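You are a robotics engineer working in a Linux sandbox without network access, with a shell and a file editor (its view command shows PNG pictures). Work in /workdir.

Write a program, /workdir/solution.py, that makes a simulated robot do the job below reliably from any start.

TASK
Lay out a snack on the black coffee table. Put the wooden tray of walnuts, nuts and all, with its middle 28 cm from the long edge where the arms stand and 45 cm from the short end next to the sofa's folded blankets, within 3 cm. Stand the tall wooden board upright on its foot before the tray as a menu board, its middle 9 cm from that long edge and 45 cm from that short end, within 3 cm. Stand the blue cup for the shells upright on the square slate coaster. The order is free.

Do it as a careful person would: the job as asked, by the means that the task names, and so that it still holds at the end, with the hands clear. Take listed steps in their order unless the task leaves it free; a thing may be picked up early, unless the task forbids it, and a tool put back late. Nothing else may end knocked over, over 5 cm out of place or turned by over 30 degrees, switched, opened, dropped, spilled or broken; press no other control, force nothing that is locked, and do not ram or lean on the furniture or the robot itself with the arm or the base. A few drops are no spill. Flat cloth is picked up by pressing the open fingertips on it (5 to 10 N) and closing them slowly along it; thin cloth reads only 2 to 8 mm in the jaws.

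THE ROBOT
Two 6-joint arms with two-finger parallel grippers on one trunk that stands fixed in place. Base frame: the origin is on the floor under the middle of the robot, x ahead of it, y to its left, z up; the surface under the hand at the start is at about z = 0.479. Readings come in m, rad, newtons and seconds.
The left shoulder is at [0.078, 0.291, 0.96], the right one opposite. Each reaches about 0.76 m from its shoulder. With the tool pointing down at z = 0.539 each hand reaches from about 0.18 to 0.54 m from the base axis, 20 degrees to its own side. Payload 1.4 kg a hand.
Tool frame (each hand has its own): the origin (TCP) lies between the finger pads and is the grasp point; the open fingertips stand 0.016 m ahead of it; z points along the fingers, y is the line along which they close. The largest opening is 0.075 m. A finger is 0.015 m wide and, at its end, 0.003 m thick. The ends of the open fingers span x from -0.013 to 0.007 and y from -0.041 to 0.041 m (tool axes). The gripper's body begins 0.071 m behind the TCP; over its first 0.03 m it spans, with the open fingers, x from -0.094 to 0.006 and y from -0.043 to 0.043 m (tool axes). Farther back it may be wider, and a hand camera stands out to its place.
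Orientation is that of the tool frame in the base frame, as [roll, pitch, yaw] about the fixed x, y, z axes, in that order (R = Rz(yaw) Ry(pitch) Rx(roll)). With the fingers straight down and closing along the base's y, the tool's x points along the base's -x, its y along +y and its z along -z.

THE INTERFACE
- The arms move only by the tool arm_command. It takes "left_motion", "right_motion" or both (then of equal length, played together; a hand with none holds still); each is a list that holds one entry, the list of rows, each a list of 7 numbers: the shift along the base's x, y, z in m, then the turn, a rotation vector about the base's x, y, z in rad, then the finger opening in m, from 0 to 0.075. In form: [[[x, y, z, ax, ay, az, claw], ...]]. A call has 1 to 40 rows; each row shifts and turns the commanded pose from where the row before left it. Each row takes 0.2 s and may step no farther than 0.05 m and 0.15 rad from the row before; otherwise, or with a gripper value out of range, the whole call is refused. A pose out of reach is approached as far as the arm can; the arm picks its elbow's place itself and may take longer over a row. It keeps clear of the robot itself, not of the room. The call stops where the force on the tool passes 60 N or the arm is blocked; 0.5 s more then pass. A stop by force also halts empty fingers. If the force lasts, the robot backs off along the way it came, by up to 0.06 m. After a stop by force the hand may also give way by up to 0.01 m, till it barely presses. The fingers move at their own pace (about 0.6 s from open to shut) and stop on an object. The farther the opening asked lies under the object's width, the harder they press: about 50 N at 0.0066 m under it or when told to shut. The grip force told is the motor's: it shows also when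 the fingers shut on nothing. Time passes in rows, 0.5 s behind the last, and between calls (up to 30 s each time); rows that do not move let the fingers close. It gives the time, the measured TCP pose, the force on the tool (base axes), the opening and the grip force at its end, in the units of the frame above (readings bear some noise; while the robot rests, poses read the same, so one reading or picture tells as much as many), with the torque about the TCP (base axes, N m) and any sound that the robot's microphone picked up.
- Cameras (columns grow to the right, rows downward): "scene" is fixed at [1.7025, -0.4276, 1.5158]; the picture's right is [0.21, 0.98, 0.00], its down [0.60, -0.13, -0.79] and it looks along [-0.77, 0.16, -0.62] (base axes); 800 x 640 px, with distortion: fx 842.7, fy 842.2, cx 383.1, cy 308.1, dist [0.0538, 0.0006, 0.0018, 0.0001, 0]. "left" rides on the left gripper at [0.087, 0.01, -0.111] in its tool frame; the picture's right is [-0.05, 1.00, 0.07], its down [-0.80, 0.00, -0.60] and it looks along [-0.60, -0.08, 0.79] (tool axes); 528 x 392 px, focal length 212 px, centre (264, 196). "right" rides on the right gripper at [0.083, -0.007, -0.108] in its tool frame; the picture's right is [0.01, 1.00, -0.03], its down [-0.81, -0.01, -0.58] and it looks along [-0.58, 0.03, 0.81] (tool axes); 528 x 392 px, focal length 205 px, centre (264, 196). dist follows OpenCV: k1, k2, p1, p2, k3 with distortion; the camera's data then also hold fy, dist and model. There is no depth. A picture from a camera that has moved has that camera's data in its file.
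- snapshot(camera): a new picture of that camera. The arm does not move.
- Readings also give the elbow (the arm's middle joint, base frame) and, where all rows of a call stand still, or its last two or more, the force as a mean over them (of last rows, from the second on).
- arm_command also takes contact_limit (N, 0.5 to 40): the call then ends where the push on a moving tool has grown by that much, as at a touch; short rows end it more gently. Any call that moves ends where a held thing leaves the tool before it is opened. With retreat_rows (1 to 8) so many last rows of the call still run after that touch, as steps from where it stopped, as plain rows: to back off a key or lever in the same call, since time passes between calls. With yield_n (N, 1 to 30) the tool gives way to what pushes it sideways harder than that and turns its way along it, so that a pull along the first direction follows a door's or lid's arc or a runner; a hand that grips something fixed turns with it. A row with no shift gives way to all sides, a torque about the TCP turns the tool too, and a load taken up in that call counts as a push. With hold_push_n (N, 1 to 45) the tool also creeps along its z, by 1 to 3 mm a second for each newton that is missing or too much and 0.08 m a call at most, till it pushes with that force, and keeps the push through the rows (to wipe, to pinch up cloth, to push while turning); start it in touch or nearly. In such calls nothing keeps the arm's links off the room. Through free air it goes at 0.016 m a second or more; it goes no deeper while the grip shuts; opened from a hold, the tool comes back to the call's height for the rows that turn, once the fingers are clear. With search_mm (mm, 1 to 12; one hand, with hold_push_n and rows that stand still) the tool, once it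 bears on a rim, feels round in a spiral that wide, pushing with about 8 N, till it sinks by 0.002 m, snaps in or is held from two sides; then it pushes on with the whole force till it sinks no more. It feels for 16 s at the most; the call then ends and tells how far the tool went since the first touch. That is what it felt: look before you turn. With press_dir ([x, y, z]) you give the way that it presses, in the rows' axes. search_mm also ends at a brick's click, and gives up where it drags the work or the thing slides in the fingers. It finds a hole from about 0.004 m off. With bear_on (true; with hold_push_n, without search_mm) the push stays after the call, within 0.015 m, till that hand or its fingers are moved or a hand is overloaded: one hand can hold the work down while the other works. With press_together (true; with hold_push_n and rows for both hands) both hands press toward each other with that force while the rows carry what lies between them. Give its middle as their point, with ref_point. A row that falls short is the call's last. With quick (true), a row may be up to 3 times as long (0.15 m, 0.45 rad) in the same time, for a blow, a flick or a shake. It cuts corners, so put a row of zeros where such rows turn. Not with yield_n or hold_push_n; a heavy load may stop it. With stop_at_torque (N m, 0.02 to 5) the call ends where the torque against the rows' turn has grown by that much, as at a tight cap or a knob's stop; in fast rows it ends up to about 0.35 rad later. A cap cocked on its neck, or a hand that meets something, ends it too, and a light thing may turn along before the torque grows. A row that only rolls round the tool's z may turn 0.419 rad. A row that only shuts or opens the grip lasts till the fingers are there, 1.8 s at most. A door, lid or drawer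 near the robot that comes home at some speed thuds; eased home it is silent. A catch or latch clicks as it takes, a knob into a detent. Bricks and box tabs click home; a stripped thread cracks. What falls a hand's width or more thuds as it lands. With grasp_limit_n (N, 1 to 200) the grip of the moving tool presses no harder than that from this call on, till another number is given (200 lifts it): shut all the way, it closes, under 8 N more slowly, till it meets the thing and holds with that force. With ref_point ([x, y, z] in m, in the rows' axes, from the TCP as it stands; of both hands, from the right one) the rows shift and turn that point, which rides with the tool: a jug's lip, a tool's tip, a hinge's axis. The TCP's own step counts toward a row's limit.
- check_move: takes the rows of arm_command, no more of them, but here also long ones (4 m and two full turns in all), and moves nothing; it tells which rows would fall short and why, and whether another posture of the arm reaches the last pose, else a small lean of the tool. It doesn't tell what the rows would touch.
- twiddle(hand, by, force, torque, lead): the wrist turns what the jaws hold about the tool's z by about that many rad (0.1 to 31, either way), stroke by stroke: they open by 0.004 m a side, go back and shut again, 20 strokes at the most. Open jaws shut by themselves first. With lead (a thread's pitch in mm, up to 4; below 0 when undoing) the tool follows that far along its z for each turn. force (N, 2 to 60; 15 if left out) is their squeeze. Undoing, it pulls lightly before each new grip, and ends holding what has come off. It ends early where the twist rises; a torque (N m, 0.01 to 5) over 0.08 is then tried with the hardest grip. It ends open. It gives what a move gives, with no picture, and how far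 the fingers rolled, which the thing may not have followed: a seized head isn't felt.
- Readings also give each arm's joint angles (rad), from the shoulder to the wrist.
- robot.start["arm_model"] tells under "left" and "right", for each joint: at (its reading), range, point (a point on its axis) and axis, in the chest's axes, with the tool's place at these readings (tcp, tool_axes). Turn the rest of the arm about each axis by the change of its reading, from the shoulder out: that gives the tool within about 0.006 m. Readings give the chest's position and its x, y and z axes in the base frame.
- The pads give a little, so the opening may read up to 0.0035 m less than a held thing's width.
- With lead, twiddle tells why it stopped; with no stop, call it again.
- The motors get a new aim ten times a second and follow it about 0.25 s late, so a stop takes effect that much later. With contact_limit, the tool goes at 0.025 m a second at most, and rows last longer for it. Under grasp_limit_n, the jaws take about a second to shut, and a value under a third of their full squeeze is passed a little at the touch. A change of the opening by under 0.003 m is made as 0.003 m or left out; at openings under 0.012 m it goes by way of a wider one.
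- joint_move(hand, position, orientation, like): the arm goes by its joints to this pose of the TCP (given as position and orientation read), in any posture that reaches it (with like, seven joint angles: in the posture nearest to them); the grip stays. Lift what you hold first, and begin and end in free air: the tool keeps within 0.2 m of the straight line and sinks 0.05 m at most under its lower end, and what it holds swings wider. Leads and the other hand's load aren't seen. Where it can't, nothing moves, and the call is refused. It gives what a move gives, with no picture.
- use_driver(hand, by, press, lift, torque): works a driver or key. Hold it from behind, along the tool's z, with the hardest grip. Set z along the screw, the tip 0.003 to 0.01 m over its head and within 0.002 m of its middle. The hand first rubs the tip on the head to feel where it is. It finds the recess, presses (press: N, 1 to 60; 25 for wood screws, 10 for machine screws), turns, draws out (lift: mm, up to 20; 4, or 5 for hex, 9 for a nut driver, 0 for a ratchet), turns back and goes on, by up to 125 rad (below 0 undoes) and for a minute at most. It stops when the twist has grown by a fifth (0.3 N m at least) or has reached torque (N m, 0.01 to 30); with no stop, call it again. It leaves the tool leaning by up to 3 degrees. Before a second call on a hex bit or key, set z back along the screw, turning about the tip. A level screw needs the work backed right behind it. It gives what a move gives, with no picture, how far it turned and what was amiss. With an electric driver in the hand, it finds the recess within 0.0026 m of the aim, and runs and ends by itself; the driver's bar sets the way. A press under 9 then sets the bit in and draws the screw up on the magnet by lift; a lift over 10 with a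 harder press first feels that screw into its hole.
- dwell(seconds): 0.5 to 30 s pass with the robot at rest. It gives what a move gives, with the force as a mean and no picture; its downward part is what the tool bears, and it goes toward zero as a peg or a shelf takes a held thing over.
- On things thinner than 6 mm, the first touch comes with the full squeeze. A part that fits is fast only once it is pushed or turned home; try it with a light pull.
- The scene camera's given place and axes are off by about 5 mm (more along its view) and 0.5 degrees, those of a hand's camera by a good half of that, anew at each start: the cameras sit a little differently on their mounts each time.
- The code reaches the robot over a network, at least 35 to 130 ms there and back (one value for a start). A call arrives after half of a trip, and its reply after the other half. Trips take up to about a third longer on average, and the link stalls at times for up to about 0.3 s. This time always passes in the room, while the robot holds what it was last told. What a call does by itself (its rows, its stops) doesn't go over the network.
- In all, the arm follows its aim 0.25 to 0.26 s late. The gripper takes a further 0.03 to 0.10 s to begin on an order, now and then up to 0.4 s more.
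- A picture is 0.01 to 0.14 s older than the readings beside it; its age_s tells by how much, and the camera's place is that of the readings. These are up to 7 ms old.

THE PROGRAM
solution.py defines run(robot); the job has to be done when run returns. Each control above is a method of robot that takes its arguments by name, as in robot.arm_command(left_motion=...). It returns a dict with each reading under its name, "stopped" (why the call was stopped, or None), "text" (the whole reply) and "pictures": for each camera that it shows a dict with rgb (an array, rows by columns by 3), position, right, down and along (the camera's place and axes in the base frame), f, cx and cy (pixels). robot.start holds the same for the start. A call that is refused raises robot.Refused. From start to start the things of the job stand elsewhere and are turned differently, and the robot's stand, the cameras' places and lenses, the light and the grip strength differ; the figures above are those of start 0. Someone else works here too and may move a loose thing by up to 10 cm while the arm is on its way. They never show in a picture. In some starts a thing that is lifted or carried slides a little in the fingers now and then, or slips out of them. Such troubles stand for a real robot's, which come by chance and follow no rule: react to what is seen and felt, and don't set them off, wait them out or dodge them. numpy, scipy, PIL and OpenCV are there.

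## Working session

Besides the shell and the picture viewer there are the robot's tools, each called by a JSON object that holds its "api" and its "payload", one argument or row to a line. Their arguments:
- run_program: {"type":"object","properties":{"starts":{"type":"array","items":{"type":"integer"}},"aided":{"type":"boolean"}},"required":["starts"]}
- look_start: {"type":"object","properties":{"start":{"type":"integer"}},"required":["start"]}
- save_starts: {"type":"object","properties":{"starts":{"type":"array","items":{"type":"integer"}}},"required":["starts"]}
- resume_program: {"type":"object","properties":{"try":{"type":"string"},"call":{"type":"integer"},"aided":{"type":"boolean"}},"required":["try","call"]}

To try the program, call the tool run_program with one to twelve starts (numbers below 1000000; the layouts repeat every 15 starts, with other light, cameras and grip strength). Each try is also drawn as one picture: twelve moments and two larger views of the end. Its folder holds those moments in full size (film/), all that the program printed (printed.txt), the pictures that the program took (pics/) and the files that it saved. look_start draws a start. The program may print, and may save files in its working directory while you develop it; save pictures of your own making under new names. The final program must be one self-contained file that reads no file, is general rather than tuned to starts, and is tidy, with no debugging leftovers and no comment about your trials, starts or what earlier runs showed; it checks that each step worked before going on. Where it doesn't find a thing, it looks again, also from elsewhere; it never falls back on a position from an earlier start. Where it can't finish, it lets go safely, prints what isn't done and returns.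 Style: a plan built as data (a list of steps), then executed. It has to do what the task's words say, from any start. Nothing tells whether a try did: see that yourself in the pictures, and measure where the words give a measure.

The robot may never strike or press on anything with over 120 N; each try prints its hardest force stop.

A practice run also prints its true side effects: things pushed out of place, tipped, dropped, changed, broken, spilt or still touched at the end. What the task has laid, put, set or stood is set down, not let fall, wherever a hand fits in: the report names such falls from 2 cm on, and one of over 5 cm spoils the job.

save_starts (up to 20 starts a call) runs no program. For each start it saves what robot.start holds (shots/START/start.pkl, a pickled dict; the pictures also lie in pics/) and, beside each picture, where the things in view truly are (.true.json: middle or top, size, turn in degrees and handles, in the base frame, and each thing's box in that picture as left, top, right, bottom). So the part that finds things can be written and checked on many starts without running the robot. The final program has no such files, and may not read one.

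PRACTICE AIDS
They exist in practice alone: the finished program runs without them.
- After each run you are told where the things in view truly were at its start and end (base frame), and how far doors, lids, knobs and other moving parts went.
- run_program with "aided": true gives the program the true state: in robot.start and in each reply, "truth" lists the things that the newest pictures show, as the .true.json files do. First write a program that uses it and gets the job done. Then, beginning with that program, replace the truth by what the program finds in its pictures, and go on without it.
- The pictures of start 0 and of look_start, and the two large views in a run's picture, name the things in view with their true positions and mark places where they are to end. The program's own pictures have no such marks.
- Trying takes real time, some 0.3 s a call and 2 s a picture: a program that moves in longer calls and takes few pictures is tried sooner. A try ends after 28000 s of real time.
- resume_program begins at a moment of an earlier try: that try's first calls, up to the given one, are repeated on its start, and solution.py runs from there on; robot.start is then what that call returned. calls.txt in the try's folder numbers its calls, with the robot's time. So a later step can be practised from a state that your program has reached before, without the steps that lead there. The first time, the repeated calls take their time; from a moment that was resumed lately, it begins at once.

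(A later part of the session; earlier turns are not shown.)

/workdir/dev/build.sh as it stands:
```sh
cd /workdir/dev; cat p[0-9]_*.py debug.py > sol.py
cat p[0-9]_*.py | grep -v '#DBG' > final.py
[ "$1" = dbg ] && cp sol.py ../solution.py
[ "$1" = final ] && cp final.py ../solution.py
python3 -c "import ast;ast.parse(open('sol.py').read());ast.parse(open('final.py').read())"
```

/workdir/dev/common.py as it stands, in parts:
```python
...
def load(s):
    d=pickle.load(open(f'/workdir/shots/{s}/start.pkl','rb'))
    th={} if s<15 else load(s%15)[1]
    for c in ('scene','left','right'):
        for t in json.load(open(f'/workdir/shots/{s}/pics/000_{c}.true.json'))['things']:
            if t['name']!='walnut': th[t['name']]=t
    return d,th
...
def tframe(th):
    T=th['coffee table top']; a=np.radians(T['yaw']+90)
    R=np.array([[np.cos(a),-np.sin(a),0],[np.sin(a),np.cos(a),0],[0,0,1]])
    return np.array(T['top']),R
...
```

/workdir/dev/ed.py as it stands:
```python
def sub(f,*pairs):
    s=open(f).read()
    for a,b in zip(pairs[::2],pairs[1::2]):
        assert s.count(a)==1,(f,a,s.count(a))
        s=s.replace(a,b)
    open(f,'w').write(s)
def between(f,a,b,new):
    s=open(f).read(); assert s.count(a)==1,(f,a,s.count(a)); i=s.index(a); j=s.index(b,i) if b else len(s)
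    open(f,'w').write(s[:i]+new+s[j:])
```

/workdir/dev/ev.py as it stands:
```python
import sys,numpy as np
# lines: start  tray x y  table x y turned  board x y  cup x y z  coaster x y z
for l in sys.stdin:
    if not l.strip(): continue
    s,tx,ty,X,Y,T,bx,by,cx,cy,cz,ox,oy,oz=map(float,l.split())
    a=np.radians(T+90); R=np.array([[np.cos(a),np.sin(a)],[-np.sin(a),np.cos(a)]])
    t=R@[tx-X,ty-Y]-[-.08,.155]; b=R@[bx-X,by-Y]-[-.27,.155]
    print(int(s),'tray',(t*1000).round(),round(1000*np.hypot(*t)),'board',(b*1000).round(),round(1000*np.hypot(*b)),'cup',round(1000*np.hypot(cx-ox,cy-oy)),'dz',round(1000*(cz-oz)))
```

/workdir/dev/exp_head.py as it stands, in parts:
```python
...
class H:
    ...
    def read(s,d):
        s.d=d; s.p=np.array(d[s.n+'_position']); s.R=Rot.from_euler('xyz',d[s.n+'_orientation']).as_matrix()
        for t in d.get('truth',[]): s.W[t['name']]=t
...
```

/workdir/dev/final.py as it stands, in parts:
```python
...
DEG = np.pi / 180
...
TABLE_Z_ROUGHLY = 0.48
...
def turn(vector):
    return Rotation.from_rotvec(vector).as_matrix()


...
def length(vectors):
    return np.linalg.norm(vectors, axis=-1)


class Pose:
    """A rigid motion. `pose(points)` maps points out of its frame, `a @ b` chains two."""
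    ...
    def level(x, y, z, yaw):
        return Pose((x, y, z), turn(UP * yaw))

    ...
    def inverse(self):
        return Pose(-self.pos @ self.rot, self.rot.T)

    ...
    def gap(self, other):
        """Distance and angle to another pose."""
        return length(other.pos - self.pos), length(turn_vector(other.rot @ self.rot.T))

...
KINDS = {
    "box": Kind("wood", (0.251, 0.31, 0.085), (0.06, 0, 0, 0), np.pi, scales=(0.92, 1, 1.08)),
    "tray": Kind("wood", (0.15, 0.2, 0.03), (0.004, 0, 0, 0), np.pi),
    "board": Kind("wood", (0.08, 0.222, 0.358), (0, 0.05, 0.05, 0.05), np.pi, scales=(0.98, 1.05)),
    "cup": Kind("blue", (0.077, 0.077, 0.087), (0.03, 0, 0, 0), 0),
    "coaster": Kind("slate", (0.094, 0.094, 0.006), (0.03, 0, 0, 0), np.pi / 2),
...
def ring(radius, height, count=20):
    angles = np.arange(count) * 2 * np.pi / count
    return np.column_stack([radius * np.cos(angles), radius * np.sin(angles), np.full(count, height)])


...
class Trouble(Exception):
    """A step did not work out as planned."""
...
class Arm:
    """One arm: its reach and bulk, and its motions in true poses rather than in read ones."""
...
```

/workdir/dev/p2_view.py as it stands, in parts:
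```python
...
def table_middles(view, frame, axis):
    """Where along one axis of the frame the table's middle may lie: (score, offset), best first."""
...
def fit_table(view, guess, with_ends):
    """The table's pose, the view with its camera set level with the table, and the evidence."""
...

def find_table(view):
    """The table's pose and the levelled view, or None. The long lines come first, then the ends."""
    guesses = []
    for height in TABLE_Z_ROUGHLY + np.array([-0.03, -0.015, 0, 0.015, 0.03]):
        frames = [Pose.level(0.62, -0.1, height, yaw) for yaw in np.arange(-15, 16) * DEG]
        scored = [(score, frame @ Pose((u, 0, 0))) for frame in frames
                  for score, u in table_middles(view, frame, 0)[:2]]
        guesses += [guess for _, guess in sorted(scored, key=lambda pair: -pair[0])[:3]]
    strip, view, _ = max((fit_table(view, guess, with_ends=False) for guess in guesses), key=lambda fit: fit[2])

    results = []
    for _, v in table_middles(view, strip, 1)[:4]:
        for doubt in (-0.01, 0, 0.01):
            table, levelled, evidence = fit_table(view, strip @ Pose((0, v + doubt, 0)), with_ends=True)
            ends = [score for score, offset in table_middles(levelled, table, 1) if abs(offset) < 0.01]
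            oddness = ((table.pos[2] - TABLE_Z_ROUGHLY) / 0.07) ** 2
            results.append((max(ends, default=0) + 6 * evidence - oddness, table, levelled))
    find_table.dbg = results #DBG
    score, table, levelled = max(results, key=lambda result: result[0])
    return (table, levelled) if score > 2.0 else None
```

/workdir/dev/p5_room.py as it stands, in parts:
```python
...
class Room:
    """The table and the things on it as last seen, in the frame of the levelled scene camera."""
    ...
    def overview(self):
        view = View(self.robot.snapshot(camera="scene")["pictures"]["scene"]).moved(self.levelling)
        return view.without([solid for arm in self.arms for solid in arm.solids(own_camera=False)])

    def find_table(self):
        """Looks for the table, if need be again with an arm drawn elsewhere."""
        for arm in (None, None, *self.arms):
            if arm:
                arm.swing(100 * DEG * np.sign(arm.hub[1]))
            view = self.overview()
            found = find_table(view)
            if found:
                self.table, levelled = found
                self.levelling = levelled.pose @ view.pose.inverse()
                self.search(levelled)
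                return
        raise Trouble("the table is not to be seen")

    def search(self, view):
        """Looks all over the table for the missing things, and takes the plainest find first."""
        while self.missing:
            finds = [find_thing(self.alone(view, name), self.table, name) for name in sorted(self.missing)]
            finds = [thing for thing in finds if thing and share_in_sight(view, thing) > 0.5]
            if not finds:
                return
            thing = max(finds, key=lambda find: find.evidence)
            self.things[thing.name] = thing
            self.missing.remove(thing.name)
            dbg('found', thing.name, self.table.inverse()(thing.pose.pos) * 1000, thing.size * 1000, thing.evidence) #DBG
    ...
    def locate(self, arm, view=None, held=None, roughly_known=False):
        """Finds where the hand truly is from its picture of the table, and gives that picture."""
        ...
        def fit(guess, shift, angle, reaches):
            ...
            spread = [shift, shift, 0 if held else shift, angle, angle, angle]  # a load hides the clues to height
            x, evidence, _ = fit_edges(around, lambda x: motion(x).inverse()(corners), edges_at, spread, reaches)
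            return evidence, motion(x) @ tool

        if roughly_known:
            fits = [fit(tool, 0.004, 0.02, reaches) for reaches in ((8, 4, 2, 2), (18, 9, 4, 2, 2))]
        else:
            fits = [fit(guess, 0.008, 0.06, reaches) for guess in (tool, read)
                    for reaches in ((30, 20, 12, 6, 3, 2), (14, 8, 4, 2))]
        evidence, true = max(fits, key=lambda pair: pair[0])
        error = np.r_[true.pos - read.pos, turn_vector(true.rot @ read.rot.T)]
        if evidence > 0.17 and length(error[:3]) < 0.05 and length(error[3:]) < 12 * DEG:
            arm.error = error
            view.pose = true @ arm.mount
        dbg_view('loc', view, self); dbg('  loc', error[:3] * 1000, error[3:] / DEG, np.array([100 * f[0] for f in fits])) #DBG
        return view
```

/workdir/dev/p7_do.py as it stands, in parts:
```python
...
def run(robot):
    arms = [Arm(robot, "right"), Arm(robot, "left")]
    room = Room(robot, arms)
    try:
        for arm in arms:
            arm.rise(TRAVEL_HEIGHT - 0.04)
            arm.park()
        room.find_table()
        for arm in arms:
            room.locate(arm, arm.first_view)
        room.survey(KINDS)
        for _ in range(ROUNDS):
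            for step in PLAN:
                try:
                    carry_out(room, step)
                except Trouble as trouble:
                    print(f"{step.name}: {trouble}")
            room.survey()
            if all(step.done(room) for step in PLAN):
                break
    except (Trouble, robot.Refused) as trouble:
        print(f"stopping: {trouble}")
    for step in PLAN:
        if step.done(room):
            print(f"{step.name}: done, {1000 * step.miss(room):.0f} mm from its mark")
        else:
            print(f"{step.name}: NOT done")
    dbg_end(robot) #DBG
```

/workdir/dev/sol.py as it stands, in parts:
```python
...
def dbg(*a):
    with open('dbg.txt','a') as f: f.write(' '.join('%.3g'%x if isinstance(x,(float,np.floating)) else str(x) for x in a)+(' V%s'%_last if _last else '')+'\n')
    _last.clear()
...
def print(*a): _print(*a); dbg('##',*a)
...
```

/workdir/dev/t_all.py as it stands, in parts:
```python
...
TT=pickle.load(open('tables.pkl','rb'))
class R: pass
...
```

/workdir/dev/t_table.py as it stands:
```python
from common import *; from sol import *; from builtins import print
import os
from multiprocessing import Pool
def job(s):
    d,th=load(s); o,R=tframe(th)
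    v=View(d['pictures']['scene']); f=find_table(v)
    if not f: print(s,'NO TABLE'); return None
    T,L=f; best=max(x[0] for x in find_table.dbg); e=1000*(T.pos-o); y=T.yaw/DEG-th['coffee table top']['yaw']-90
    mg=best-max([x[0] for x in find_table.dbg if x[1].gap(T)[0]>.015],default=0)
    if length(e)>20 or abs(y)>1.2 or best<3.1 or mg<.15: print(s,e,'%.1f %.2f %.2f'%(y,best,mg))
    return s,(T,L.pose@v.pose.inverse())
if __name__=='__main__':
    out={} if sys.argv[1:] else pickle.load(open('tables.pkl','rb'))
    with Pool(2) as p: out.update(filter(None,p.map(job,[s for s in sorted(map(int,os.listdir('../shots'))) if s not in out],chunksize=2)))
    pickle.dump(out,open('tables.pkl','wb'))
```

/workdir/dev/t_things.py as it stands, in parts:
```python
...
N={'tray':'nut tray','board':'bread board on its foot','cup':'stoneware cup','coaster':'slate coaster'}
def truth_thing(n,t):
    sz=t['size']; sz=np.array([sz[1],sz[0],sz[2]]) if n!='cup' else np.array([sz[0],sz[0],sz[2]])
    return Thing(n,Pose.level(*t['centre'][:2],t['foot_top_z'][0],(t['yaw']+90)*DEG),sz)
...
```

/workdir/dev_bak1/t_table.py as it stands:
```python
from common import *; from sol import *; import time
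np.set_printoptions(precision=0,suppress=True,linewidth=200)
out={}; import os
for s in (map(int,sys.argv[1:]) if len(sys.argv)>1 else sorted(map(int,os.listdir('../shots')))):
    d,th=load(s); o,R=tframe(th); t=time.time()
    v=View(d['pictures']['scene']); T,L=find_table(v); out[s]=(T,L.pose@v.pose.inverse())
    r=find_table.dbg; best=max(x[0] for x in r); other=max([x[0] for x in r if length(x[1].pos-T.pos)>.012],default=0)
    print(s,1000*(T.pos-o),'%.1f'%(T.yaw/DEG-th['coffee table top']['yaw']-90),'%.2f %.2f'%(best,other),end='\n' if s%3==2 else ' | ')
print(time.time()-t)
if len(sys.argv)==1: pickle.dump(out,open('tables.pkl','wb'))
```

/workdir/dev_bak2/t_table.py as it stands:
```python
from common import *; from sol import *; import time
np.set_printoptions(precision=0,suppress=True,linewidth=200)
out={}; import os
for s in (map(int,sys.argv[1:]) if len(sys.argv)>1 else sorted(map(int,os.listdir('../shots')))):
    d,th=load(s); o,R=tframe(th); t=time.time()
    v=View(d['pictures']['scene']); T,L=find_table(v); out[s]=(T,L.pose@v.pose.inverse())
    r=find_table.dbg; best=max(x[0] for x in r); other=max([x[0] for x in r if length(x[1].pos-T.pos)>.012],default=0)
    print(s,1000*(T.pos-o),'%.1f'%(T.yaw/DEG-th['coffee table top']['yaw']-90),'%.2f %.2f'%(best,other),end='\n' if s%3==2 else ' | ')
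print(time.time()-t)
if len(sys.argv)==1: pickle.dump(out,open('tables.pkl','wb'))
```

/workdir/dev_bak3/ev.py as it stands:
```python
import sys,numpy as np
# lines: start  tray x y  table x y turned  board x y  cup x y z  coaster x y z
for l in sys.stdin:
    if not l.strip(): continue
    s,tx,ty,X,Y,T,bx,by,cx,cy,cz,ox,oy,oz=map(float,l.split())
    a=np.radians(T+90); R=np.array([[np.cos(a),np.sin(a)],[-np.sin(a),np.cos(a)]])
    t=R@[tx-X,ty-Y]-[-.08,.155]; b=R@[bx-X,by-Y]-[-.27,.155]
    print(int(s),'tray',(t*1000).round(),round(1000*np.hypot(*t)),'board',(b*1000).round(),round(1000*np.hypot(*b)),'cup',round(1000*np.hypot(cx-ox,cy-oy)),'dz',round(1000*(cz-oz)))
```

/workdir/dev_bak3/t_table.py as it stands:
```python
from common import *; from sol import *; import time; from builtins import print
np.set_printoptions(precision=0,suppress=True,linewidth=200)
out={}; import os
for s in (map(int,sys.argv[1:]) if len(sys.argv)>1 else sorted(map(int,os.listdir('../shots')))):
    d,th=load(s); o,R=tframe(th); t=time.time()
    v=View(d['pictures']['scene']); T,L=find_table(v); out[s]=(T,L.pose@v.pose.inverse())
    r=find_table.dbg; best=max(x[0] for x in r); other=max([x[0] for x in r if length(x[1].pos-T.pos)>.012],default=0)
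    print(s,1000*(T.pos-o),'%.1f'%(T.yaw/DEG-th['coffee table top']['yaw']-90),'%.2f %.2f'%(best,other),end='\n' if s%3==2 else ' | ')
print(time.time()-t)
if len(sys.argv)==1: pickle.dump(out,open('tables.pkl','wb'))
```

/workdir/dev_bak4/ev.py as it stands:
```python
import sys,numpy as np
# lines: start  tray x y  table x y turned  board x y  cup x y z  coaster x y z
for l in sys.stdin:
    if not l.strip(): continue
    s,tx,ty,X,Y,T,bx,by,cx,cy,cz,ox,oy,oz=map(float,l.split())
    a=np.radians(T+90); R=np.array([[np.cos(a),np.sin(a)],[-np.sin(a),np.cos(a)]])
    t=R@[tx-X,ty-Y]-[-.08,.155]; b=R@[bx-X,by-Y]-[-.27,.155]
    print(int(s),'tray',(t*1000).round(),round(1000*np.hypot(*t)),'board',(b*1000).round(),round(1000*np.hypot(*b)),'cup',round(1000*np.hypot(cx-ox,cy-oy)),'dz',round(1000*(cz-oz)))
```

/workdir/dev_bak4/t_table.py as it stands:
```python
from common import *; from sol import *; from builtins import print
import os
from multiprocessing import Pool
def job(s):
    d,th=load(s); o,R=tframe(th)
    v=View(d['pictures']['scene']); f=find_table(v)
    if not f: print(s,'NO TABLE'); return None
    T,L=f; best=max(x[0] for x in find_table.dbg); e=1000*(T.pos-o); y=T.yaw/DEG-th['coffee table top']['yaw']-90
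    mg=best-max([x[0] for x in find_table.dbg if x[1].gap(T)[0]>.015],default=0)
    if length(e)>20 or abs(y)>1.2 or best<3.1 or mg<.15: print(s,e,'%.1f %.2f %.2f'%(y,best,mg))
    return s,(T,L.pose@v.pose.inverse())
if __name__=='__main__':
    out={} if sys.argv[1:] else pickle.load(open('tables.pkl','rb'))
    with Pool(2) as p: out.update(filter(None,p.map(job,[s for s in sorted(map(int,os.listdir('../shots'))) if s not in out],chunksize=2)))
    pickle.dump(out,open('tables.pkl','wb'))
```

View /workdir/view/show.png

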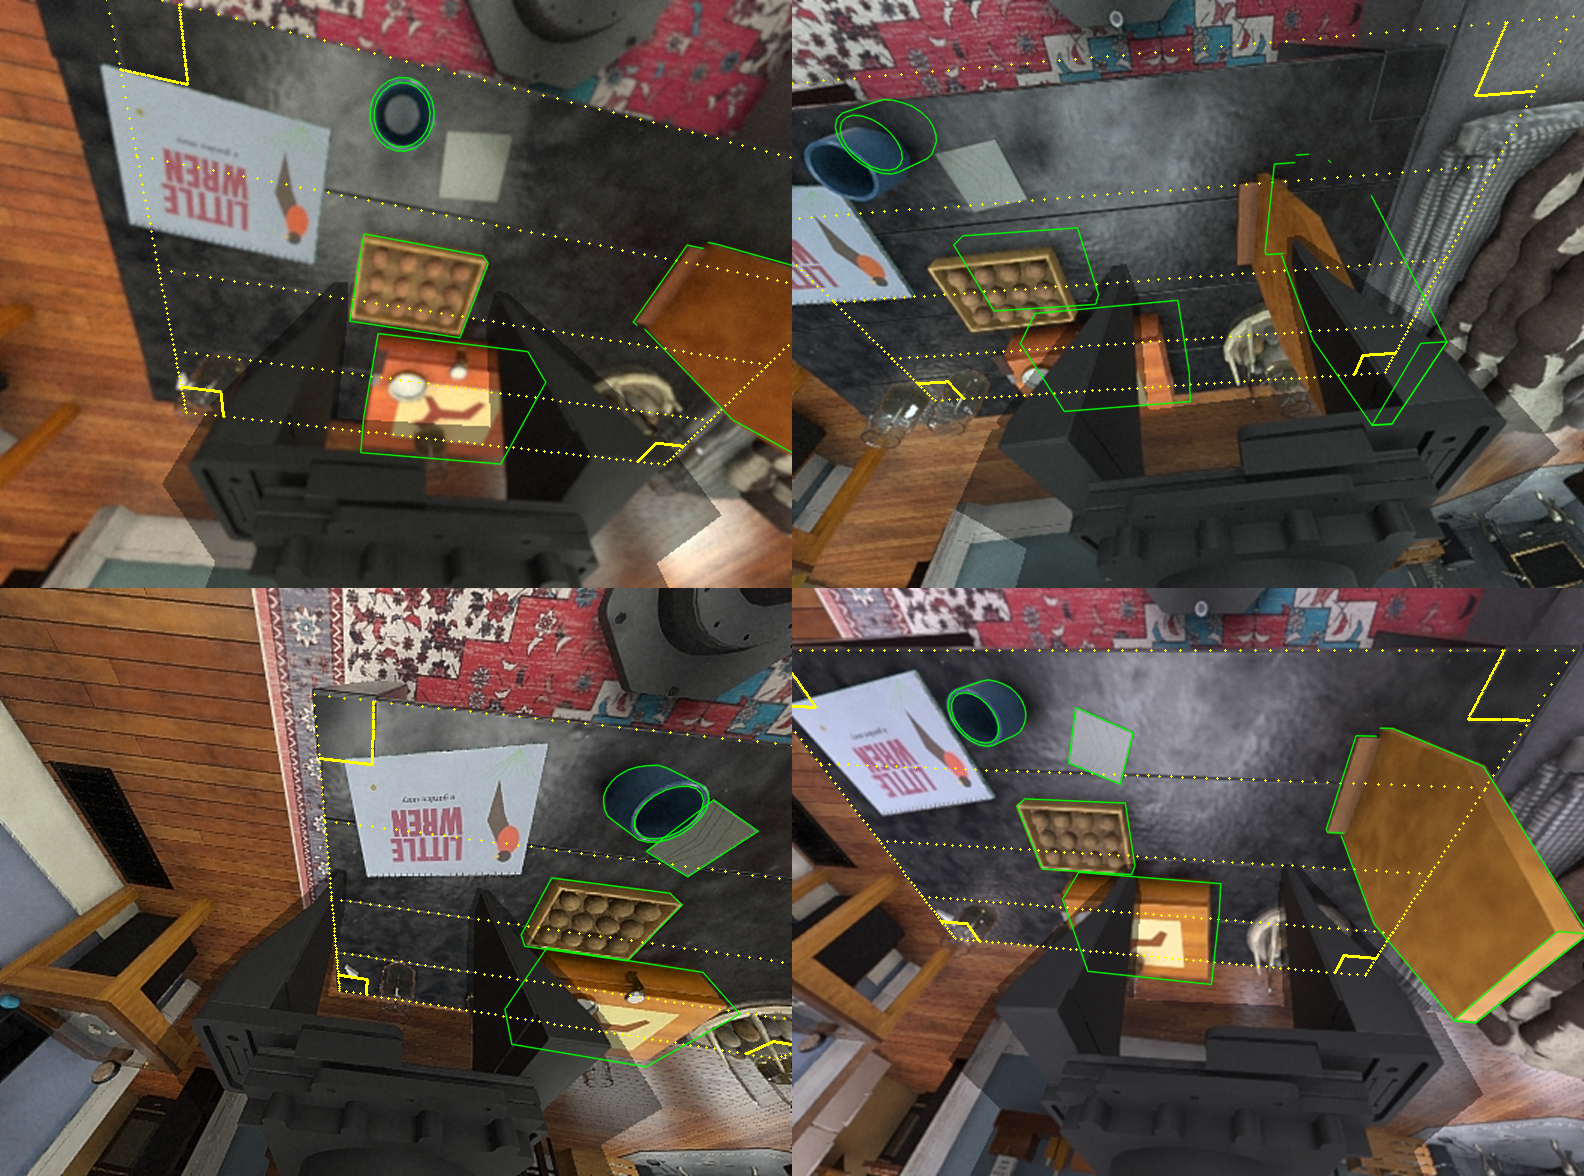

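```bash
cd /workdir/dev && export OMP_NUM_THREADS=1 && cat > /tmp/e.py <<'E'
from ed import *
between('p2_view.py','def find_table(view):',None,'''def ends_score(view, table):
    """How well the picture shows the table's two ends where they are thought to be."""
    return max((score for score, offset in table_middles(view, table, 1) if abs(offset) < 0.011), default=0)


def table_options(view):
    """The likely poses of the table: (score, pose, levelled view). The long lines come first, then the ends."""
    guesses = []
    for height in TABLE_Z_ROUGHLY + np.array([-0.03, -0.015, 0, 0.015, 0.03]):
        frames = [Pose.level(0.62, -0.1, height, yaw) for yaw in np.arange(-15, 16) * DEG]
        scored = [(score, frame @ Pose((u, 0, 0))) for frame in frames
                  for score, u in table_middles(view, frame, 0)[:2]]
        guesses += [guess for _, guess in sorted(scored, key=lambda pair: -pair[0])[:3]]
    strip, view, _ = max((fit_table(view, guess, with_ends=False) for guess in guesses), key=lambda fit: fit[2])

    fits = []
    for (_, v), doubt in itertools.product(table_middles(view, strip, 1)[:4], (-0.01, 0, 0.01)):
        table, levelled, evidence = fit_table(view, strip @ Pose((0, v + doubt, 0)), with_ends=True)
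        oddness = ((table.pos[2] - TABLE_Z_ROUGHLY) / 0.07) ** 2
        fits.append((ends_score(levelled, table) + 6 * evidence - oddness, table, levelled))
    fits.sort(key=lambda fit: -fit[0])
    options = []
    for score, table, levelled in fits:
        if score > max(2.0, fits[0][0] - 0.7) and all(table.gap(other)[0] > 0.012 for _, other, _ in options):
            options.append((score, table, levelled))
    return options


''')
sub('p5_room.py','''            view = self.overview()
            found = find_table(view)
            if found:
                self.table, levelled = found
                self.levelling = levelled.pose @ view.pose.inverse()
                self.search(levelled)
                return
        raise Trouble("the table is not to be seen")
''','''            view = self.overview()
            options = table_options(view)
            if len(options) > 1:
                options.sort(key=lambda option: -self.assume(*option))
            if options:
                score, table, levelled = options[0]
                self.levelling = levelled.pose @ view.pose.inverse()
                self.assume(score, table, levelled)
                return
        raise Trouble("the table is not to be seen")

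    def assume(self, score, table, view):
        """Finds the things and the hands for this pose of the table; adds to its score what the hands see of it."""
        self.table, self.things, self.missing = table, {}, set(KINDS)
        self.search(view)
        from_hands = [ends_score(self.locate(arm, arm.first_view), table) for arm in self.arms]
        dbg('option', table.pos * 1000, score, *from_hands) #DBG
        return score + sum(from_hands)
''',
'''                    for reaches in ((30, 20, 12, 6, 3, 2), (14, 8, 4, 2))]
''','''                    for reaches in ((30, 20, 12, 6, 3, 2), (14, 8, 4, 2))]
            if max(evidence for evidence, _ in fits) < 0.24:
                fits += [fit(Pose(read.pos, turn(lean) @ read.rot), 0.008, 0.06, (20, 12, 6, 3, 2))
                         for lean in ring(5 * DEG, 0, 8)]
''')
sub('p7_do.py','''        for arm in arms:
            room.locate(arm, arm.first_view)
''','')
E
PYTHONPATH=. python3 /tmp/e.py && sh build.sh dbg && cat > t_full.py <<'E'
from t_all import *
import os
np.set_printoptions(precision=0)
def job(s):
    L=[]; sol.dbg=lambda *a: L.append(a)
    d,th=load(s); r=R(); r.start=d; room=Room(r,[Arm(r,'right'),Arm(r,'left')]); r.snapshot=lambda camera:d
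    room.find_table(); T=room.table
    o,Rm=tframe(th); T0=Pose(o,Rm)@Pose((0,-0.003,0))
    e=[1000*(T.inverse()(room.things[n].pose.pos)-T0.inverse()(truth_thing(n,th[N[n]]).pose.pos))[:2] for n in ('tray','cup','board','coaster') if n in room.things]
    op=[l for l in L if l[0]=='option']; lc=[l for l in L if l[0]=='  loc'][-2:]
    if len(op)>1 or len(room.things)<5 or length(e).max()>13 or any(len(l[3])>4 for l in lc):
        print(s,len(room.things),length(e),[(l[1]-1000*o,*[round(float(x),2) for x in l[2:]]) for l in op[:-1]],[(l[2],l[3]) for l in lc if len(l[3])>4],flush=True)
    return s,(T,room.levelling)
if __name__=='__main__':
    S=list(map(int,sys.argv[1:])) or sorted(map(int,os.listdir('../shots')))
    with Pool(2) as p: TT.update(p.map(job,S,chunksize=1))
    pickle.dump(TT,open('tables.pkl','wb'))
E
time python3 t_full.py 184 122 63 119 130 171 71 | sed 's/array//g'
```

```text
184 4 [4. 9. 4.] [(([-23.,  15.,   6.]), 3.28, 1.01, 0.77), (([-12.,  80.,   5.]), 3.26, 0.0, 0.61), (([-8., 97.,  6.]), 3.23, 0.0, 0.62), (([-2., 71.,  2.]), 3.14, 0.0, 0.62)] []
122 5 [6. 3. 5. 4.] [(([ 2.,  4., -1.]), 3.51, 0.44, 0.7), (([ 4., 26., -0.]), 3.27, 0.41, 0.0), (([ 4., 40.,  0.]), 2.84, 0.4, 0.68)] []
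63 5 [2. 4. 9. 3.] [(([ 5.,  6., -5.]), 3.52, 0.51, 0.57), (([10.,  6., 28.]), 3.25, 0.46, 0.0)] []
119 5 [0. 1. 4. 0.] [(([  1., -13.,   5.]), 4.49, 0.59, 0.48), (([ 8., -5., -7.]), 4.42, 0.62, 0.49)] []
130 5 [6. 7. 8. 6.] [(([-4., 11.,  7.]), 3.57, 0.85, 0.36), (([-3.,  2., -9.]), 3.44, 0.88, 0.4)] []
71 5 [3. 1. 6. 2.] [(([-16.,  -3., -15.]), 3.82, 0.73, 0.46), (([-13.,  21., -22.]), 3.35, 0.71, 0.48)] []
real	1m23.644s
user	2m31.006s
sys	0m0.376s
```

```bash
cd /workdir/dev && export OMP_NUM_THREADS=1 && (nohup python3 t_full.py > /tmp/full.txt 2>&1 &)
```

```text
(no output)
```

{"api": "run_program", "payload": {
  "starts": [184,188,167,193,162,168],
  "aided": true
}}

```text
start 184: the program ran to its end; ended at 349 s after 254 calls; force stops 0; side effects: none; picture: runs/026_start184/film.png
truly, at the start (base frame, m): nut tray middle [0.564, -0.304, 0.496], turned -96.0 degrees; coffee table top top [0.624, -0.215, 0.481], turned -96.0 degrees; bread board on its foot middle [0.536, 0.162, 0.66], turned -6.0 degrees; stoneware cup middle [0.311, -0.349, 0.523], turned -79.0 degrees; slate coaster middle [0.369, -0.241, 0.484], turned 91.0 degrees; walnut middle [0.513, -0.365, 0.503], turned 24.0 degrees; walnut middle [0.517, -0.321, 0.503], turned -16.0 degrees; walnut middle [0.522, -0.277, 0.502], turned -56.0 degrees; walnut middle [0.556, -0.369, 0.502], turned -176.0 degrees; walnut middle [0.527, -0.233, 0.503], turned -96.0 degrees; walnut middle [0.562, -0.326, 0.503], turned 144.0 degrees; walnut middle [0.566, -0.282, 0.503], turned 104.0 degrees; walnut middle [0.571, -0.238, 0.503], turned 64.0 degrees; walnut middle [0.6, -0.375, 0.503], turned -16.0 degrees; walnut middle [0.605, -0.331, 0.503], turned -56.0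 degrees; key fob middle [0.692, -0.357, 0.565], turned -96.0 degrees
truly, at the end (base frame, m): nut tray middle [0.567, -0.038, 0.496], turned -96.0 degrees; coffee table top top [0.624, -0.215, 0.481], turned -96.0 degrees; bread board on its foot middle [0.377, -0.025, 0.66], turned -96.0 degrees; stoneware cup middle [0.367, -0.239, 0.528], turned -84.0 degrees; slate coaster middle [0.369, -0.241, 0.484], turned 91.0 degrees
truly, parts that move: keepsake box hasp turns from 0 (shut) to 100 (open) degrees: -0 at the start, -0 to -0 on the way, -0 at the end
cup: the cup is not under the hand; looking again
board: the board has slid in the fingers; looking again
tray: done, 13 mm from its mark
cup: done, 1 mm from its mark
board: done, 6 mm from its mark

start 188: the program ran to its end; ended at 373 s after 303 calls; force stops 0; side effects: none; picture: runs/026_start188/film.png
truly, at the start (base frame, m): nut tray middle [0.611, -0.116, 0.498], turned -84.0 degrees; coffee table top top [0.65, -0.016, 0.483], turned -84.0 degrees; bread board on its foot middle [0.392, 0.409, 0.66], turned 6.0 degrees; stoneware cup middle [0.479, -0.25, 0.526], turned 72.0 degrees; slate coaster middle [0.427, -0.089, 0.486], turned 42.0 degrees; walnut middle [0.57, -0.143, 0.505], turned -4.0 degrees
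truly, at the end (base frame, m): nut tray middle [0.55, 0.13, 0.498], turned -83.0 degrees; coffee table top top [0.65, -0.016, 0.483], turned -84.0 degrees; bread board on its foot middle [0.365, 0.106, 0.66], turned -84.0 degrees; stoneware cup middle [0.428, -0.086, 0.532], turned 75.0 degrees; slate coaster middle [0.427, -0.089, 0.486], turned 42.0 degrees
truly, parts that move: keepsake box hasp turns from 0 (shut) to 100 (open) degrees: -0 at the start, -0 to -0 on the way, -0 at the end
board: the board has slid in the fingers; looking again
tray: done, 4 mm from its mark
cup: done, 5 mm from its mark
board: done, 5 mm from its mark

start 167: the program ran to its end; ended at 290 s after 228 calls; force stops 0; side effects: none; picture: runs/026_start167/film.png
truly, at the start (base frame, m): nut tray middle [0.552, -0.24, 0.496], turned -94.0 degrees; coffee table top top [0.608, -0.148, 0.481], turned -94.0 degrees; bread board on its foot middle [0.462, 0.278, 0.661], turned -4.0 degrees; stoneware cup middle [0.314, -0.293, 0.524], turned -147.0 degrees; slate coaster middle [0.383, -0.158, 0.484], turned 65.0 degrees; walnut middle [0.505, -0.303, 0.503], turned 26.0 degrees; walnut middle [0.507, -0.259, 0.502], turned -14.0 degrees; walnut middle [0.51, -0.215, 0.502], turned -54.0 degrees; walnut middle [0.548, -0.305, 0.502], turned -174.0 degrees; walnut middle [0.552, -0.262, 0.503], turned 146.0 degrees; walnut middle [0.512, -0.171, 0.503], turned -94.0 degrees; walnut middle [0.553, -0.218, 0.502], turned 106.0 degrees; key fob middle [0.678, -0.292, 0.568], turned -94.0 degrees; walnut middle [0.591, -0.308, 0.502], turned -14.0 degrees; walnut middle [0.595, -0.265, 0.503], turned -54.0 degrees; walnut middle [0.556, -0.173, 0.503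], turned 66.0 degrees
truly, at the end (base frame, m): nut tray middle [0.542, 0.013, 0.496], turned -91.0 degrees; coffee table top top [0.608, -0.148, 0.481], turned -94.0 degrees; bread board on its foot middle [0.348, 0.022, 0.661], turned -93.0 degrees; stoneware cup middle [0.384, -0.157, 0.529], turned -168.0 degrees; slate coaster middle [0.385, -0.157, 0.484], turned 65.0 degrees
truly, parts that move: keepsake box hasp turns from 0 (shut) to 100 (open) degrees: -0 at the start, -0 to -0 on the way, -0 at the end
cup: the right arm stopped in row 4 (right hand): the held thing left the tool; the commanded pose is now the measured one; looking again
tray: done, 6 mm from its mark
cup: done, 0 mm from its mark
board: done, 1 mm from its mark

start 193: the program ran to its end; ended at 253 s after 205 calls; force stops 0; side effects: none; picture: runs/026_start193/film.png
truly, at the start (base frame, m): nut tray middle [0.55, -0.22, 0.501], turned -92.0 degrees; coffee table top top [0.604, -0.127, 0.486], turned -92.0 degrees; bread board on its foot middle [0.367, 0.213, 0.665], turned -2.0 degrees; stoneware cup middle [0.333, -0.344, 0.53], turned -7.0 degrees; slate coaster middle [0.328, -0.182, 0.489], turned -177.0 degrees; walnut middle [0.505, -0.24, 0.507], turned -12.0 degrees; walnut middle [0.507, -0.196, 0.507], turned -52.0 degrees; walnut middle [0.504, -0.284, 0.508], turned 28.0 degrees; walnut middle [0.509, -0.152, 0.508], turned -92.0 degrees; walnut middle [0.551, -0.242, 0.508], turned 148.0 degrees; walnut middle [0.551, -0.198, 0.507], turned 108.0 degrees; walnut middle [0.547, -0.286, 0.507], turned -172.0 degrees; walnut middle [0.553, -0.154, 0.508], turned 68.0 degrees; walnut middle [0.594, -0.244, 0.508], turned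 -52.0 degrees; walnut middle [0.595, -0.2, 0.507], turned -92.0 degrees; walnut middle [0.591, -0.288, 0.507], turned -12.0 degrees
truly, at the end (base frame, m): nut tray middle [0.52, 0.036, 0.501], turned -94.0 degrees; coffee table top top [0.604, -0.127, 0.486], turned -92.0 degrees; bread board on its foot middle [0.342, 0.037, 0.665], turned -92.0 degrees; stoneware cup middle [0.332, -0.181, 0.536], turned -22.0 degrees; slate coaster middle [0.334, -0.18, 0.489], turned -177.0 degrees
truly, parts that move: keepsake box hasp turns from 0 (shut) to 100 (open) degrees: -0 at the start, -0 to -0 on the way, -0 at the end
cup: the cup is not under the hand; looking again
tray: done, 9 mm from its mark
cup: done, 4 mm from its mark
board: done, 7 mm from its mark

start 162: the program ran to its end; ended at 395 s after 328 calls; force stops 0; side effects: none; picture: runs/026_start162/film.png
truly, at the start (base frame, m): nut tray middle [0.61, -0.184, 0.492], turned -95.0 degrees; coffee table top top [0.668, -0.093, 0.477], turned -95.0 degrees; bread board on its foot middle [0.57, 0.362, 0.661], turned -5.0 degrees; stoneware cup middle [0.333, -0.245, 0.52], turned -16.0 degrees; slate coaster middle [0.469, -0.135, 0.48], turned -87.0 degrees; picture book middle [0.445, -0.518, 0.482], turned -100.0 degrees; walnut middle [0.572, -0.114, 0.499], turned -95.0 degrees
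truly, at the end (base frame, m): nut tray middle [0.592, 0.069, 0.492], turned -94.0 degrees; coffee table top top [0.668, -0.093, 0.477], turned -95.0 degrees; bread board on its foot middle [0.413, 0.078, 0.661], turned -95.0 degrees; stoneware cup middle [0.467, -0.132, 0.526], turned -22.0 degrees; slate coaster middle [0.47, -0.134, 0.48], turned -87.0 degrees
truly, parts that move: keepsake box hasp turns from 0 (shut) to 100 (open) degrees: -0 at the start, -0 to -0 on the way, -0 at the end
tray: the left arm stopped in row 5 (left hand): the held thing left the tool; the commanded pose is now the measured one; looking again
cup: the cup has slid in the fingers; looking again
tray: done, 9 mm from its mark
cup: done, 4 mm from its mark
board: done, 3 mm from its mark

start 168: the program ran to its end; ended at 245 s after 202 calls; force stops 0; side effects: none; picture: runs/026_start168/film.png
truly, at the start (base frame, m): nut tray middle [0.551, -0.244, 0.503], turned -94.0 degrees; coffee table top top [0.608, -0.152, 0.488], turned -94.0 degrees; bread board on its foot middle [0.539, 0.315, 0.66], turned -4.0 degrees; stoneware cup middle [0.375, -0.387, 0.53], turned 173.0 degrees; slate coaster middle [0.293, -0.218, 0.49], turned -75.0 degrees; walnut middle [0.509, -0.218, 0.509], turned -54.0 degrees; walnut middle [0.506, -0.262, 0.509], turned -14.0 degrees; walnut middle [0.513, -0.174, 0.51], turned -94.0 degrees; walnut middle [0.503, -0.306, 0.509], turned 26.0 degrees; walnut middle [0.553, -0.222, 0.509], turned 106.0 degrees; walnut middle [0.551, -0.266, 0.509], turned 146.0 degrees; walnut middle [0.556, -0.177, 0.51], turned 66.0 degrees; walnut middle [0.546, -0.309, 0.509], turned -174.0 degrees; walnut middle [0.597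, -0.225, 0.509], turned -94.0 degrees; walnut middle [0.594, -0.269, 0.51], turned -54.0 degrees; walnut middle [0.6, -0.181, 0.509], turned -134.0 degrees
truly, at the end (base frame, m): nut tray middle [0.538, 0.009, 0.503], turned -93.0 degrees; coffee table top top [0.608, -0.152, 0.488], turned -94.0 degrees; bread board on its foot middle [0.353, 0.02, 0.66], turned -93.0 degrees; stoneware cup middle [0.29, -0.218, 0.536], turned 171.0 degrees; slate coaster middle [0.293, -0.218, 0.49], turned -75.0 degrees
truly, parts that move: keepsake box hasp turns from 0 (shut) to 100 (open) degrees: -0 at the start, -0 to -0 on the way, -0 at the end
tray: done, 5 mm from its mark
cup: done, 5 mm from its mark
board: done, 3 mm from its mark
```

```bash
cd /workdir/dev && python3 ev.py <<'E'
184 .567 -.038 .624 -.215 -96 .377 -.025 .367 -.239 .528 .369 -.241 .484
188 .55 .13 .65 -.016 -84 .365 .106 .428 -.086 .532 .427 -.089 .486
167 .542 .013 .608 -.148 -94 .348 .022 .384 -.157 .529 .385 -.157 .484
193 .52 .036 .604 -.127 -92 .342 .037 .332 -.181 .536 .334 -.18 .489
162 .592 .069 .668 -.093 -95 .413 .078 .467 -.132 .526 .47 -.134 .48
168 .538 .009 .608 -.152 -94 .353 .02 .29 -.218 .536 .293 -.218 .49
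E
sed 's/array//g' /tmp/full.txt | cut -c1-220; pgrep -f t_full | wc -l; ls ../runs/026_start184
```

```text
184 tray [ 5. 15.] 16 board [4. 8.] 9 cup 3 dz 44
188 tray [-4.  1.] 4 board [-1. -4.] 4 cup 3 dz 46
167 tray [3. 1.] 3 board [-1. -4.] 4 cup 1 dz 45
193 tray [-10.   5.] 11 board [ 2. -0.] 2 cup 2 dz 47
162 tray [-10.  -0.] 10 board [ 1. -7.] 7 cup 4 dz 46
168 tray [-1.  1.] 1 board [ 4. -1.] 4 cup 3 dz 46
0 5 [3. 4. 4. 1.] [(([-6.,  5., -7.]), 3.85, 0.76, 0.74), (([ -5., -12.,  11.]), 3.39, 0.76, 0.69)] []
1 5 [1. 2. 3. 1.] [(([ -3.,   1., -12.]), 3.97, 0.69, 0.57), (([-7.,  2.,  6.]), 3.8, 0.68, 0.52)] []
6 5 [0. 6. 9. 3.] [(([  0., -11.,  -5.]), 4.08, 0.72, 0.41), (([  5.,   4., -20.]), 3.43, 0.72, 0.41)] []
9 5 [2. 3. 4. 1.] [(([  4., -14.,  -3.]), 4.77, 0.83, 0.23), (([ 13.,   4., -17.]), 4.2, 0.83, 0.23)] []
11 5 [2. 1. 6. 1.] [(([ -5., -12.,  -1.]), 4.01, 0.91, 0.1), (([ -2.,  -1., -12.]), 3.6, 0.9, 0.09)] []
14 5 [1. 1. 5. 2.] [(([-6.,  1., -3.]), 4.06, 0.61, 0.43), (([-1., 19., -7.]), 3.84, 0.63, 0.43)] []
18 5 [3. 6. 7. 5.] [(([  4.,   3., -10.]), 4.09, 0.62, 0.74), (([ 6.,  1., 15.]), 3.68, 0.6, 0.63)] []
21 5 [ 2.  5. 11.  4.] [(([-11.,  -7.,  -2.]), 3.95, 0.61, 0.38), (([-13.,  -9.,  27.]), 3.38, 0.59, 0.34)] []
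20 5 [4. 4. 1. 4.] [(([ 4., -2., -4.]), 3.56, 0.62, 0.8), (([ 4., -8.,  9.]), 3.44, 0.61, 0.78), (([  5., -23.,   7.]), 3.26, 0.6, 0.82)] []
24 5 [2. 1. 6. 0.] [(([-4., -4., -8.]), 4.47, 0.98, 0.49), (([  1.,  18., -27.]), 3.87, 0.98, 0.47)] []
26 5 [2. 5. 3. 1.] [(([  6., -14.,   2.]), 4.4, 0.87, 0.53), (([ 4., -3., 25.]), 4.09, 0.84, 0.51)] []
28 5 [4. 5. 8. 5.] [(([-3., -5.,  2.]), 4.12, 0.45, 0.17), (([ -4., -19.,   5.]), 3.85, 0.45, 0.17), (([-1., 31., -2.]), 3.48, 0.33, 0.0)] []
33 5 [2. 4. 6. 3.] [(([-1., -5.,  2.]), 3.58, 0.88, 0.59), (([  9.,  24., -17.]), 3.06, 0.77, 0.64)] []
32 5 [1. 1. 4. 0.] [(([  1., -10.,  -9.]), 4.19, 1.04, 0.26), (([ 0., -6., 20.]), 3.87, 1.02, 0.21)] []
35 5 [2. 2. 3. 2.] [(([ -2., -10.,  -5.]), 4.04, 1.08, 0.69), (([-5., -6., 19.]), 3.63, 0.92, 0.61)] []
36 5 [0. 4. 8. 3.] [(([ -1., -13.,   3.]), 4.23, 0.64, 0.32), (([ 10.,   6., -15.]), 3.59, 0.64, 0.31)] []
37 5 [3. 2. 4. 1.] [(([ 0., -8., -8.]), 3.76, 0.43, 0.41), (([  6.,  15., -22.]), 3.12, 0.42, 0.43)] []
39 5 [3. 5. 6. 2.] [(([-5.,  1., -2.]), 3.85, 0.86, 0.38), (([ -4., -27.,  11.]), 3.38, 0.85, 0.35), (([ -3., -44.,  19.]), 3.2, 0.85, 0.32)] []
40 5 [ 5.  3. 17.  4.] [(([ 2., 15.,  3.]), 4.08, 0.6, 0.3), (([ 9., 24., 15.]), 3.74, 0.6, 0.0)] []
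41 5 [2. 1. 5. 1.] [(([ 4., -6.,  1.]), 4.45, 0.96, 0.53), (([  6.,   8., -18.]), 4.04, 0.92, 0.52)] []
42 5 [1. 3. 4. 1.] [(([ 3.,  8., -5.]), 4.19, 0.68, 0.59), (([  7.,  18., -21.]), 3.58, 0.74, 0.58)] []
44 5 [2. 3. 5. 2.] [(([-13.,  -2.,   5.]), 3.8, 0.57, 0.51), (([-7., 21., -4.]), 3.44, 0.58, 0.52)] []
45 5 [3. 2. 2. 2.] [(([-4.,  4., -1.]), 3.95, 0.66, 0.0), (([-5.,  5., 18.]), 3.7, 0.66, 0.0)] []
47 5 [2. 4. 5. 1.] [(([5., 0., 4.]), 3.78, 0.54, 0.0), (([  4., -15.,  12.]), 3.39, 0.54, 0.0)] []
51 5 [2. 5. 5. 4.] [(([ -3., -14.,  -7.]), 4.54, 0.63, 0.38), (([-9., -1., 23.]), 3.85, 0.56, 0.0)] []
54 5 [4. 1. 8. 2.] [(([ -6., -14.,  -8.]), 3.51, 0.99, 0.72), (([ -7., -42.,  -2.]), 3.11, 1.08, 0.7)] []
55 5 [2. 5. 3. 2.] [(([ 0., -5.,  6.]), 3.82, 0.66, 0.3), (([ -0., -15.,  18.]), 3.63, 0.66, 0.29)] []
56 5 [1. 0. 3. 1.] [(([ 4., -8.,  5.]), 4.15, 0.81, 0.35), (([ 6.,  5., -5.]), 3.88, 0.85, 0.34)] []
59 5 [1. 1. 4. 0.] [(([ 1., -1.,  4.]), 4.21, 1.01, 0.53), (([-6.,  5., 27.]), 3.61, 0.9, 0.53)] []
63 5 [2. 4. 9. 3.] [(([ 5.,  6., -5.]), 3.52, 0.51, 0.57), (([10.,  6., 28.]), 3.25, 0.46, 0.0)] []
66 5 [ 4.  7. 12.  7.] [(([-7.,  8.,  3.]), 3.49, 0.89, 0.55), (([ -7., -12.,   9.]), 3.24, 0.86, 0.55)] []
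70 5 [2. 0. 2. 2.] [(([ -1., -10.,   1.]), 4.21, 0.55, 0.27), (([-4., -2., 20.]), 3.83, 0.51, 0.22)] []
71 5 [3. 1. 6. 2.] [(([-16.,  -3., -15.]), 3.82, 0.73, 0.46), (([-13.,  21., -22.]), 3.35, 0.71, 0.48)] []
72 5 [ 2.  2. 11.  1.] [(([ 4.,  4., -3.]), 3.96, 0.41, 0.59), (([ 6., 16., 20.]), 3.69, 0.39, 0.53)] []
76 5 [1. 2. 5. 2.] [(([ 4., -8., -8.]), 3.95, 0.87, 0.64), (([ 16.,  18., -34.]), 3.28, 0.88, 0.67)] []
84 5 [3. 6. 2. 2.] [(([ 2., -1., -8.]), 4.01, 0.95, 0.37), (([  3., -12.,   6.]), 3.77, 0.95, 0.0)] []
93 5 [2. 3. 6. 2.] [(([-5., -6., -7.]), 3.42, 0.25, 0.73), (([  6.,  24., -27.]), 2.75, 0.27, 0.77)] []
98 5 [2. 0. 5. 1.] [(([-3., -4., -8.]), 4.11, 0.79, 0.39), (([ -3.,  15., -20.]), 3.44, 0.76, 0.39)] []
97 5 [4. 4. 2. 3.] [(([2., 3., 9.]), 3.88, 0.69, 0.51), (([ 3.,  7., 25.]), 3.7, 0.68, 0.51), (([ 3., 21., 15.]), 3.53, 0.67, 0.51)] []
99 5 [2. 0. 8. 1.] [(([  1.,  -5., -10.]), 3.95, 1.09, 0.48), (([  9.,  18., -24.]), 3.53, 1.14, 0.45)] []
101 5 [2. 1. 8. 1.] [(([ 2., -8., -0.]), 4.05, 0.94, 0.17), (([  6.,   4., -13.]), 3.59, 0.97, 0.16)] []
102 5 [1. 2. 4. 1.] [(([-8.,  1., -6.]), 4.31, 0.56, 0.43), (([-8.,  6., 12.]), 3.96, 0.52, 0.43)] []
104 5 [2. 3. 7. 1.] [(([ -3., -10.,  -6.]), 3.99, 0.75, 0.51), (([  0.,  -5., -17.]), 3.49, 0.76, 0.53)] []
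112 5 [2. 2. 1. 2.] [(([-2., -0., -3.]), 3.72, 0.97, 0.78), (([ -3., -17.,   7.]), 3.32, 0.99, 0.76)] []
116 5 [0. 0. 4. 1.] [(([ -8., -10.,   1.]), 5.1, 0.96, 0.4), (([  0.,   1., -12.]), 4.81, 0.98, 0.4)] []
119 5 [0. 1. 4. 0.] [(([  1., -13.,   5.]), 4.49, 0.59, 0.48), (([ 8., -5., -7.]), 4.42, 0.62, 0.49)] []
124 5 [1. 6. 9. 1.] [(([ -6., -14.,  -7.]), 3.7, 0.66, 0.67), (([ -9., -13.,   9.]), 3.51, 0.6, 0.69), (([ 1., 38., -9.]), 3.02, 0.6, 0.56)] []
122 5 [6. 3. 5. 4.] [(([ 2.,  4., -1.]), 3.51, 0.44, 0.7), (([ 4., 26., -0.]), 3.27, 0.41, 0.0), (([ 4., 40.,  0.]), 2.84, 0.4, 0.68)] []
125 5 [5. 4. 8. 4.] [(([-2., 13., -2.]), 3.58, 1.23, 0.7), (([-1.,  4.,  7.]), 3.47, 1.24, 0.73), (([-1.,  4., 23.]), 3.13, 1.24, 0.7)] []
129 5 [4. 5. 2. 1.] [(([ 3.,  5., -3.]), 3.83, 1.02, 0.54), (([ 4.,  2., 25.]), 3.32, 0.86, 0.41), (([ 4., 13., 19.]), 3.2, 1.04, 0.42)] []
130 5 [6. 7. 8. 6.] [(([-4., 11.,  7.]), 3.57, 0.85, 0.36), (([-3.,  2., -9.]), 3.44, 0.88, 0.4)] []
131 5 [4. 4. 3. 3.] [(([11.,  3., -1.]), 3.51, 0.84, 0.42), (([ 7., -1., 16.]), 3.21, 0.84, 0.36)] []
140 5 [5. 3. 4. 4.] [(([ 2., 15.,  4.]), 4.08, 1.18, 0.61), (([ 5.,  0., 12.]), 3.75, 1.18, 0.61)] []
3
calls.txt
dbg.txt
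film
film.png
moves.txt
pics
printed.txt
solution.py
texts.txt
views.pkl
```

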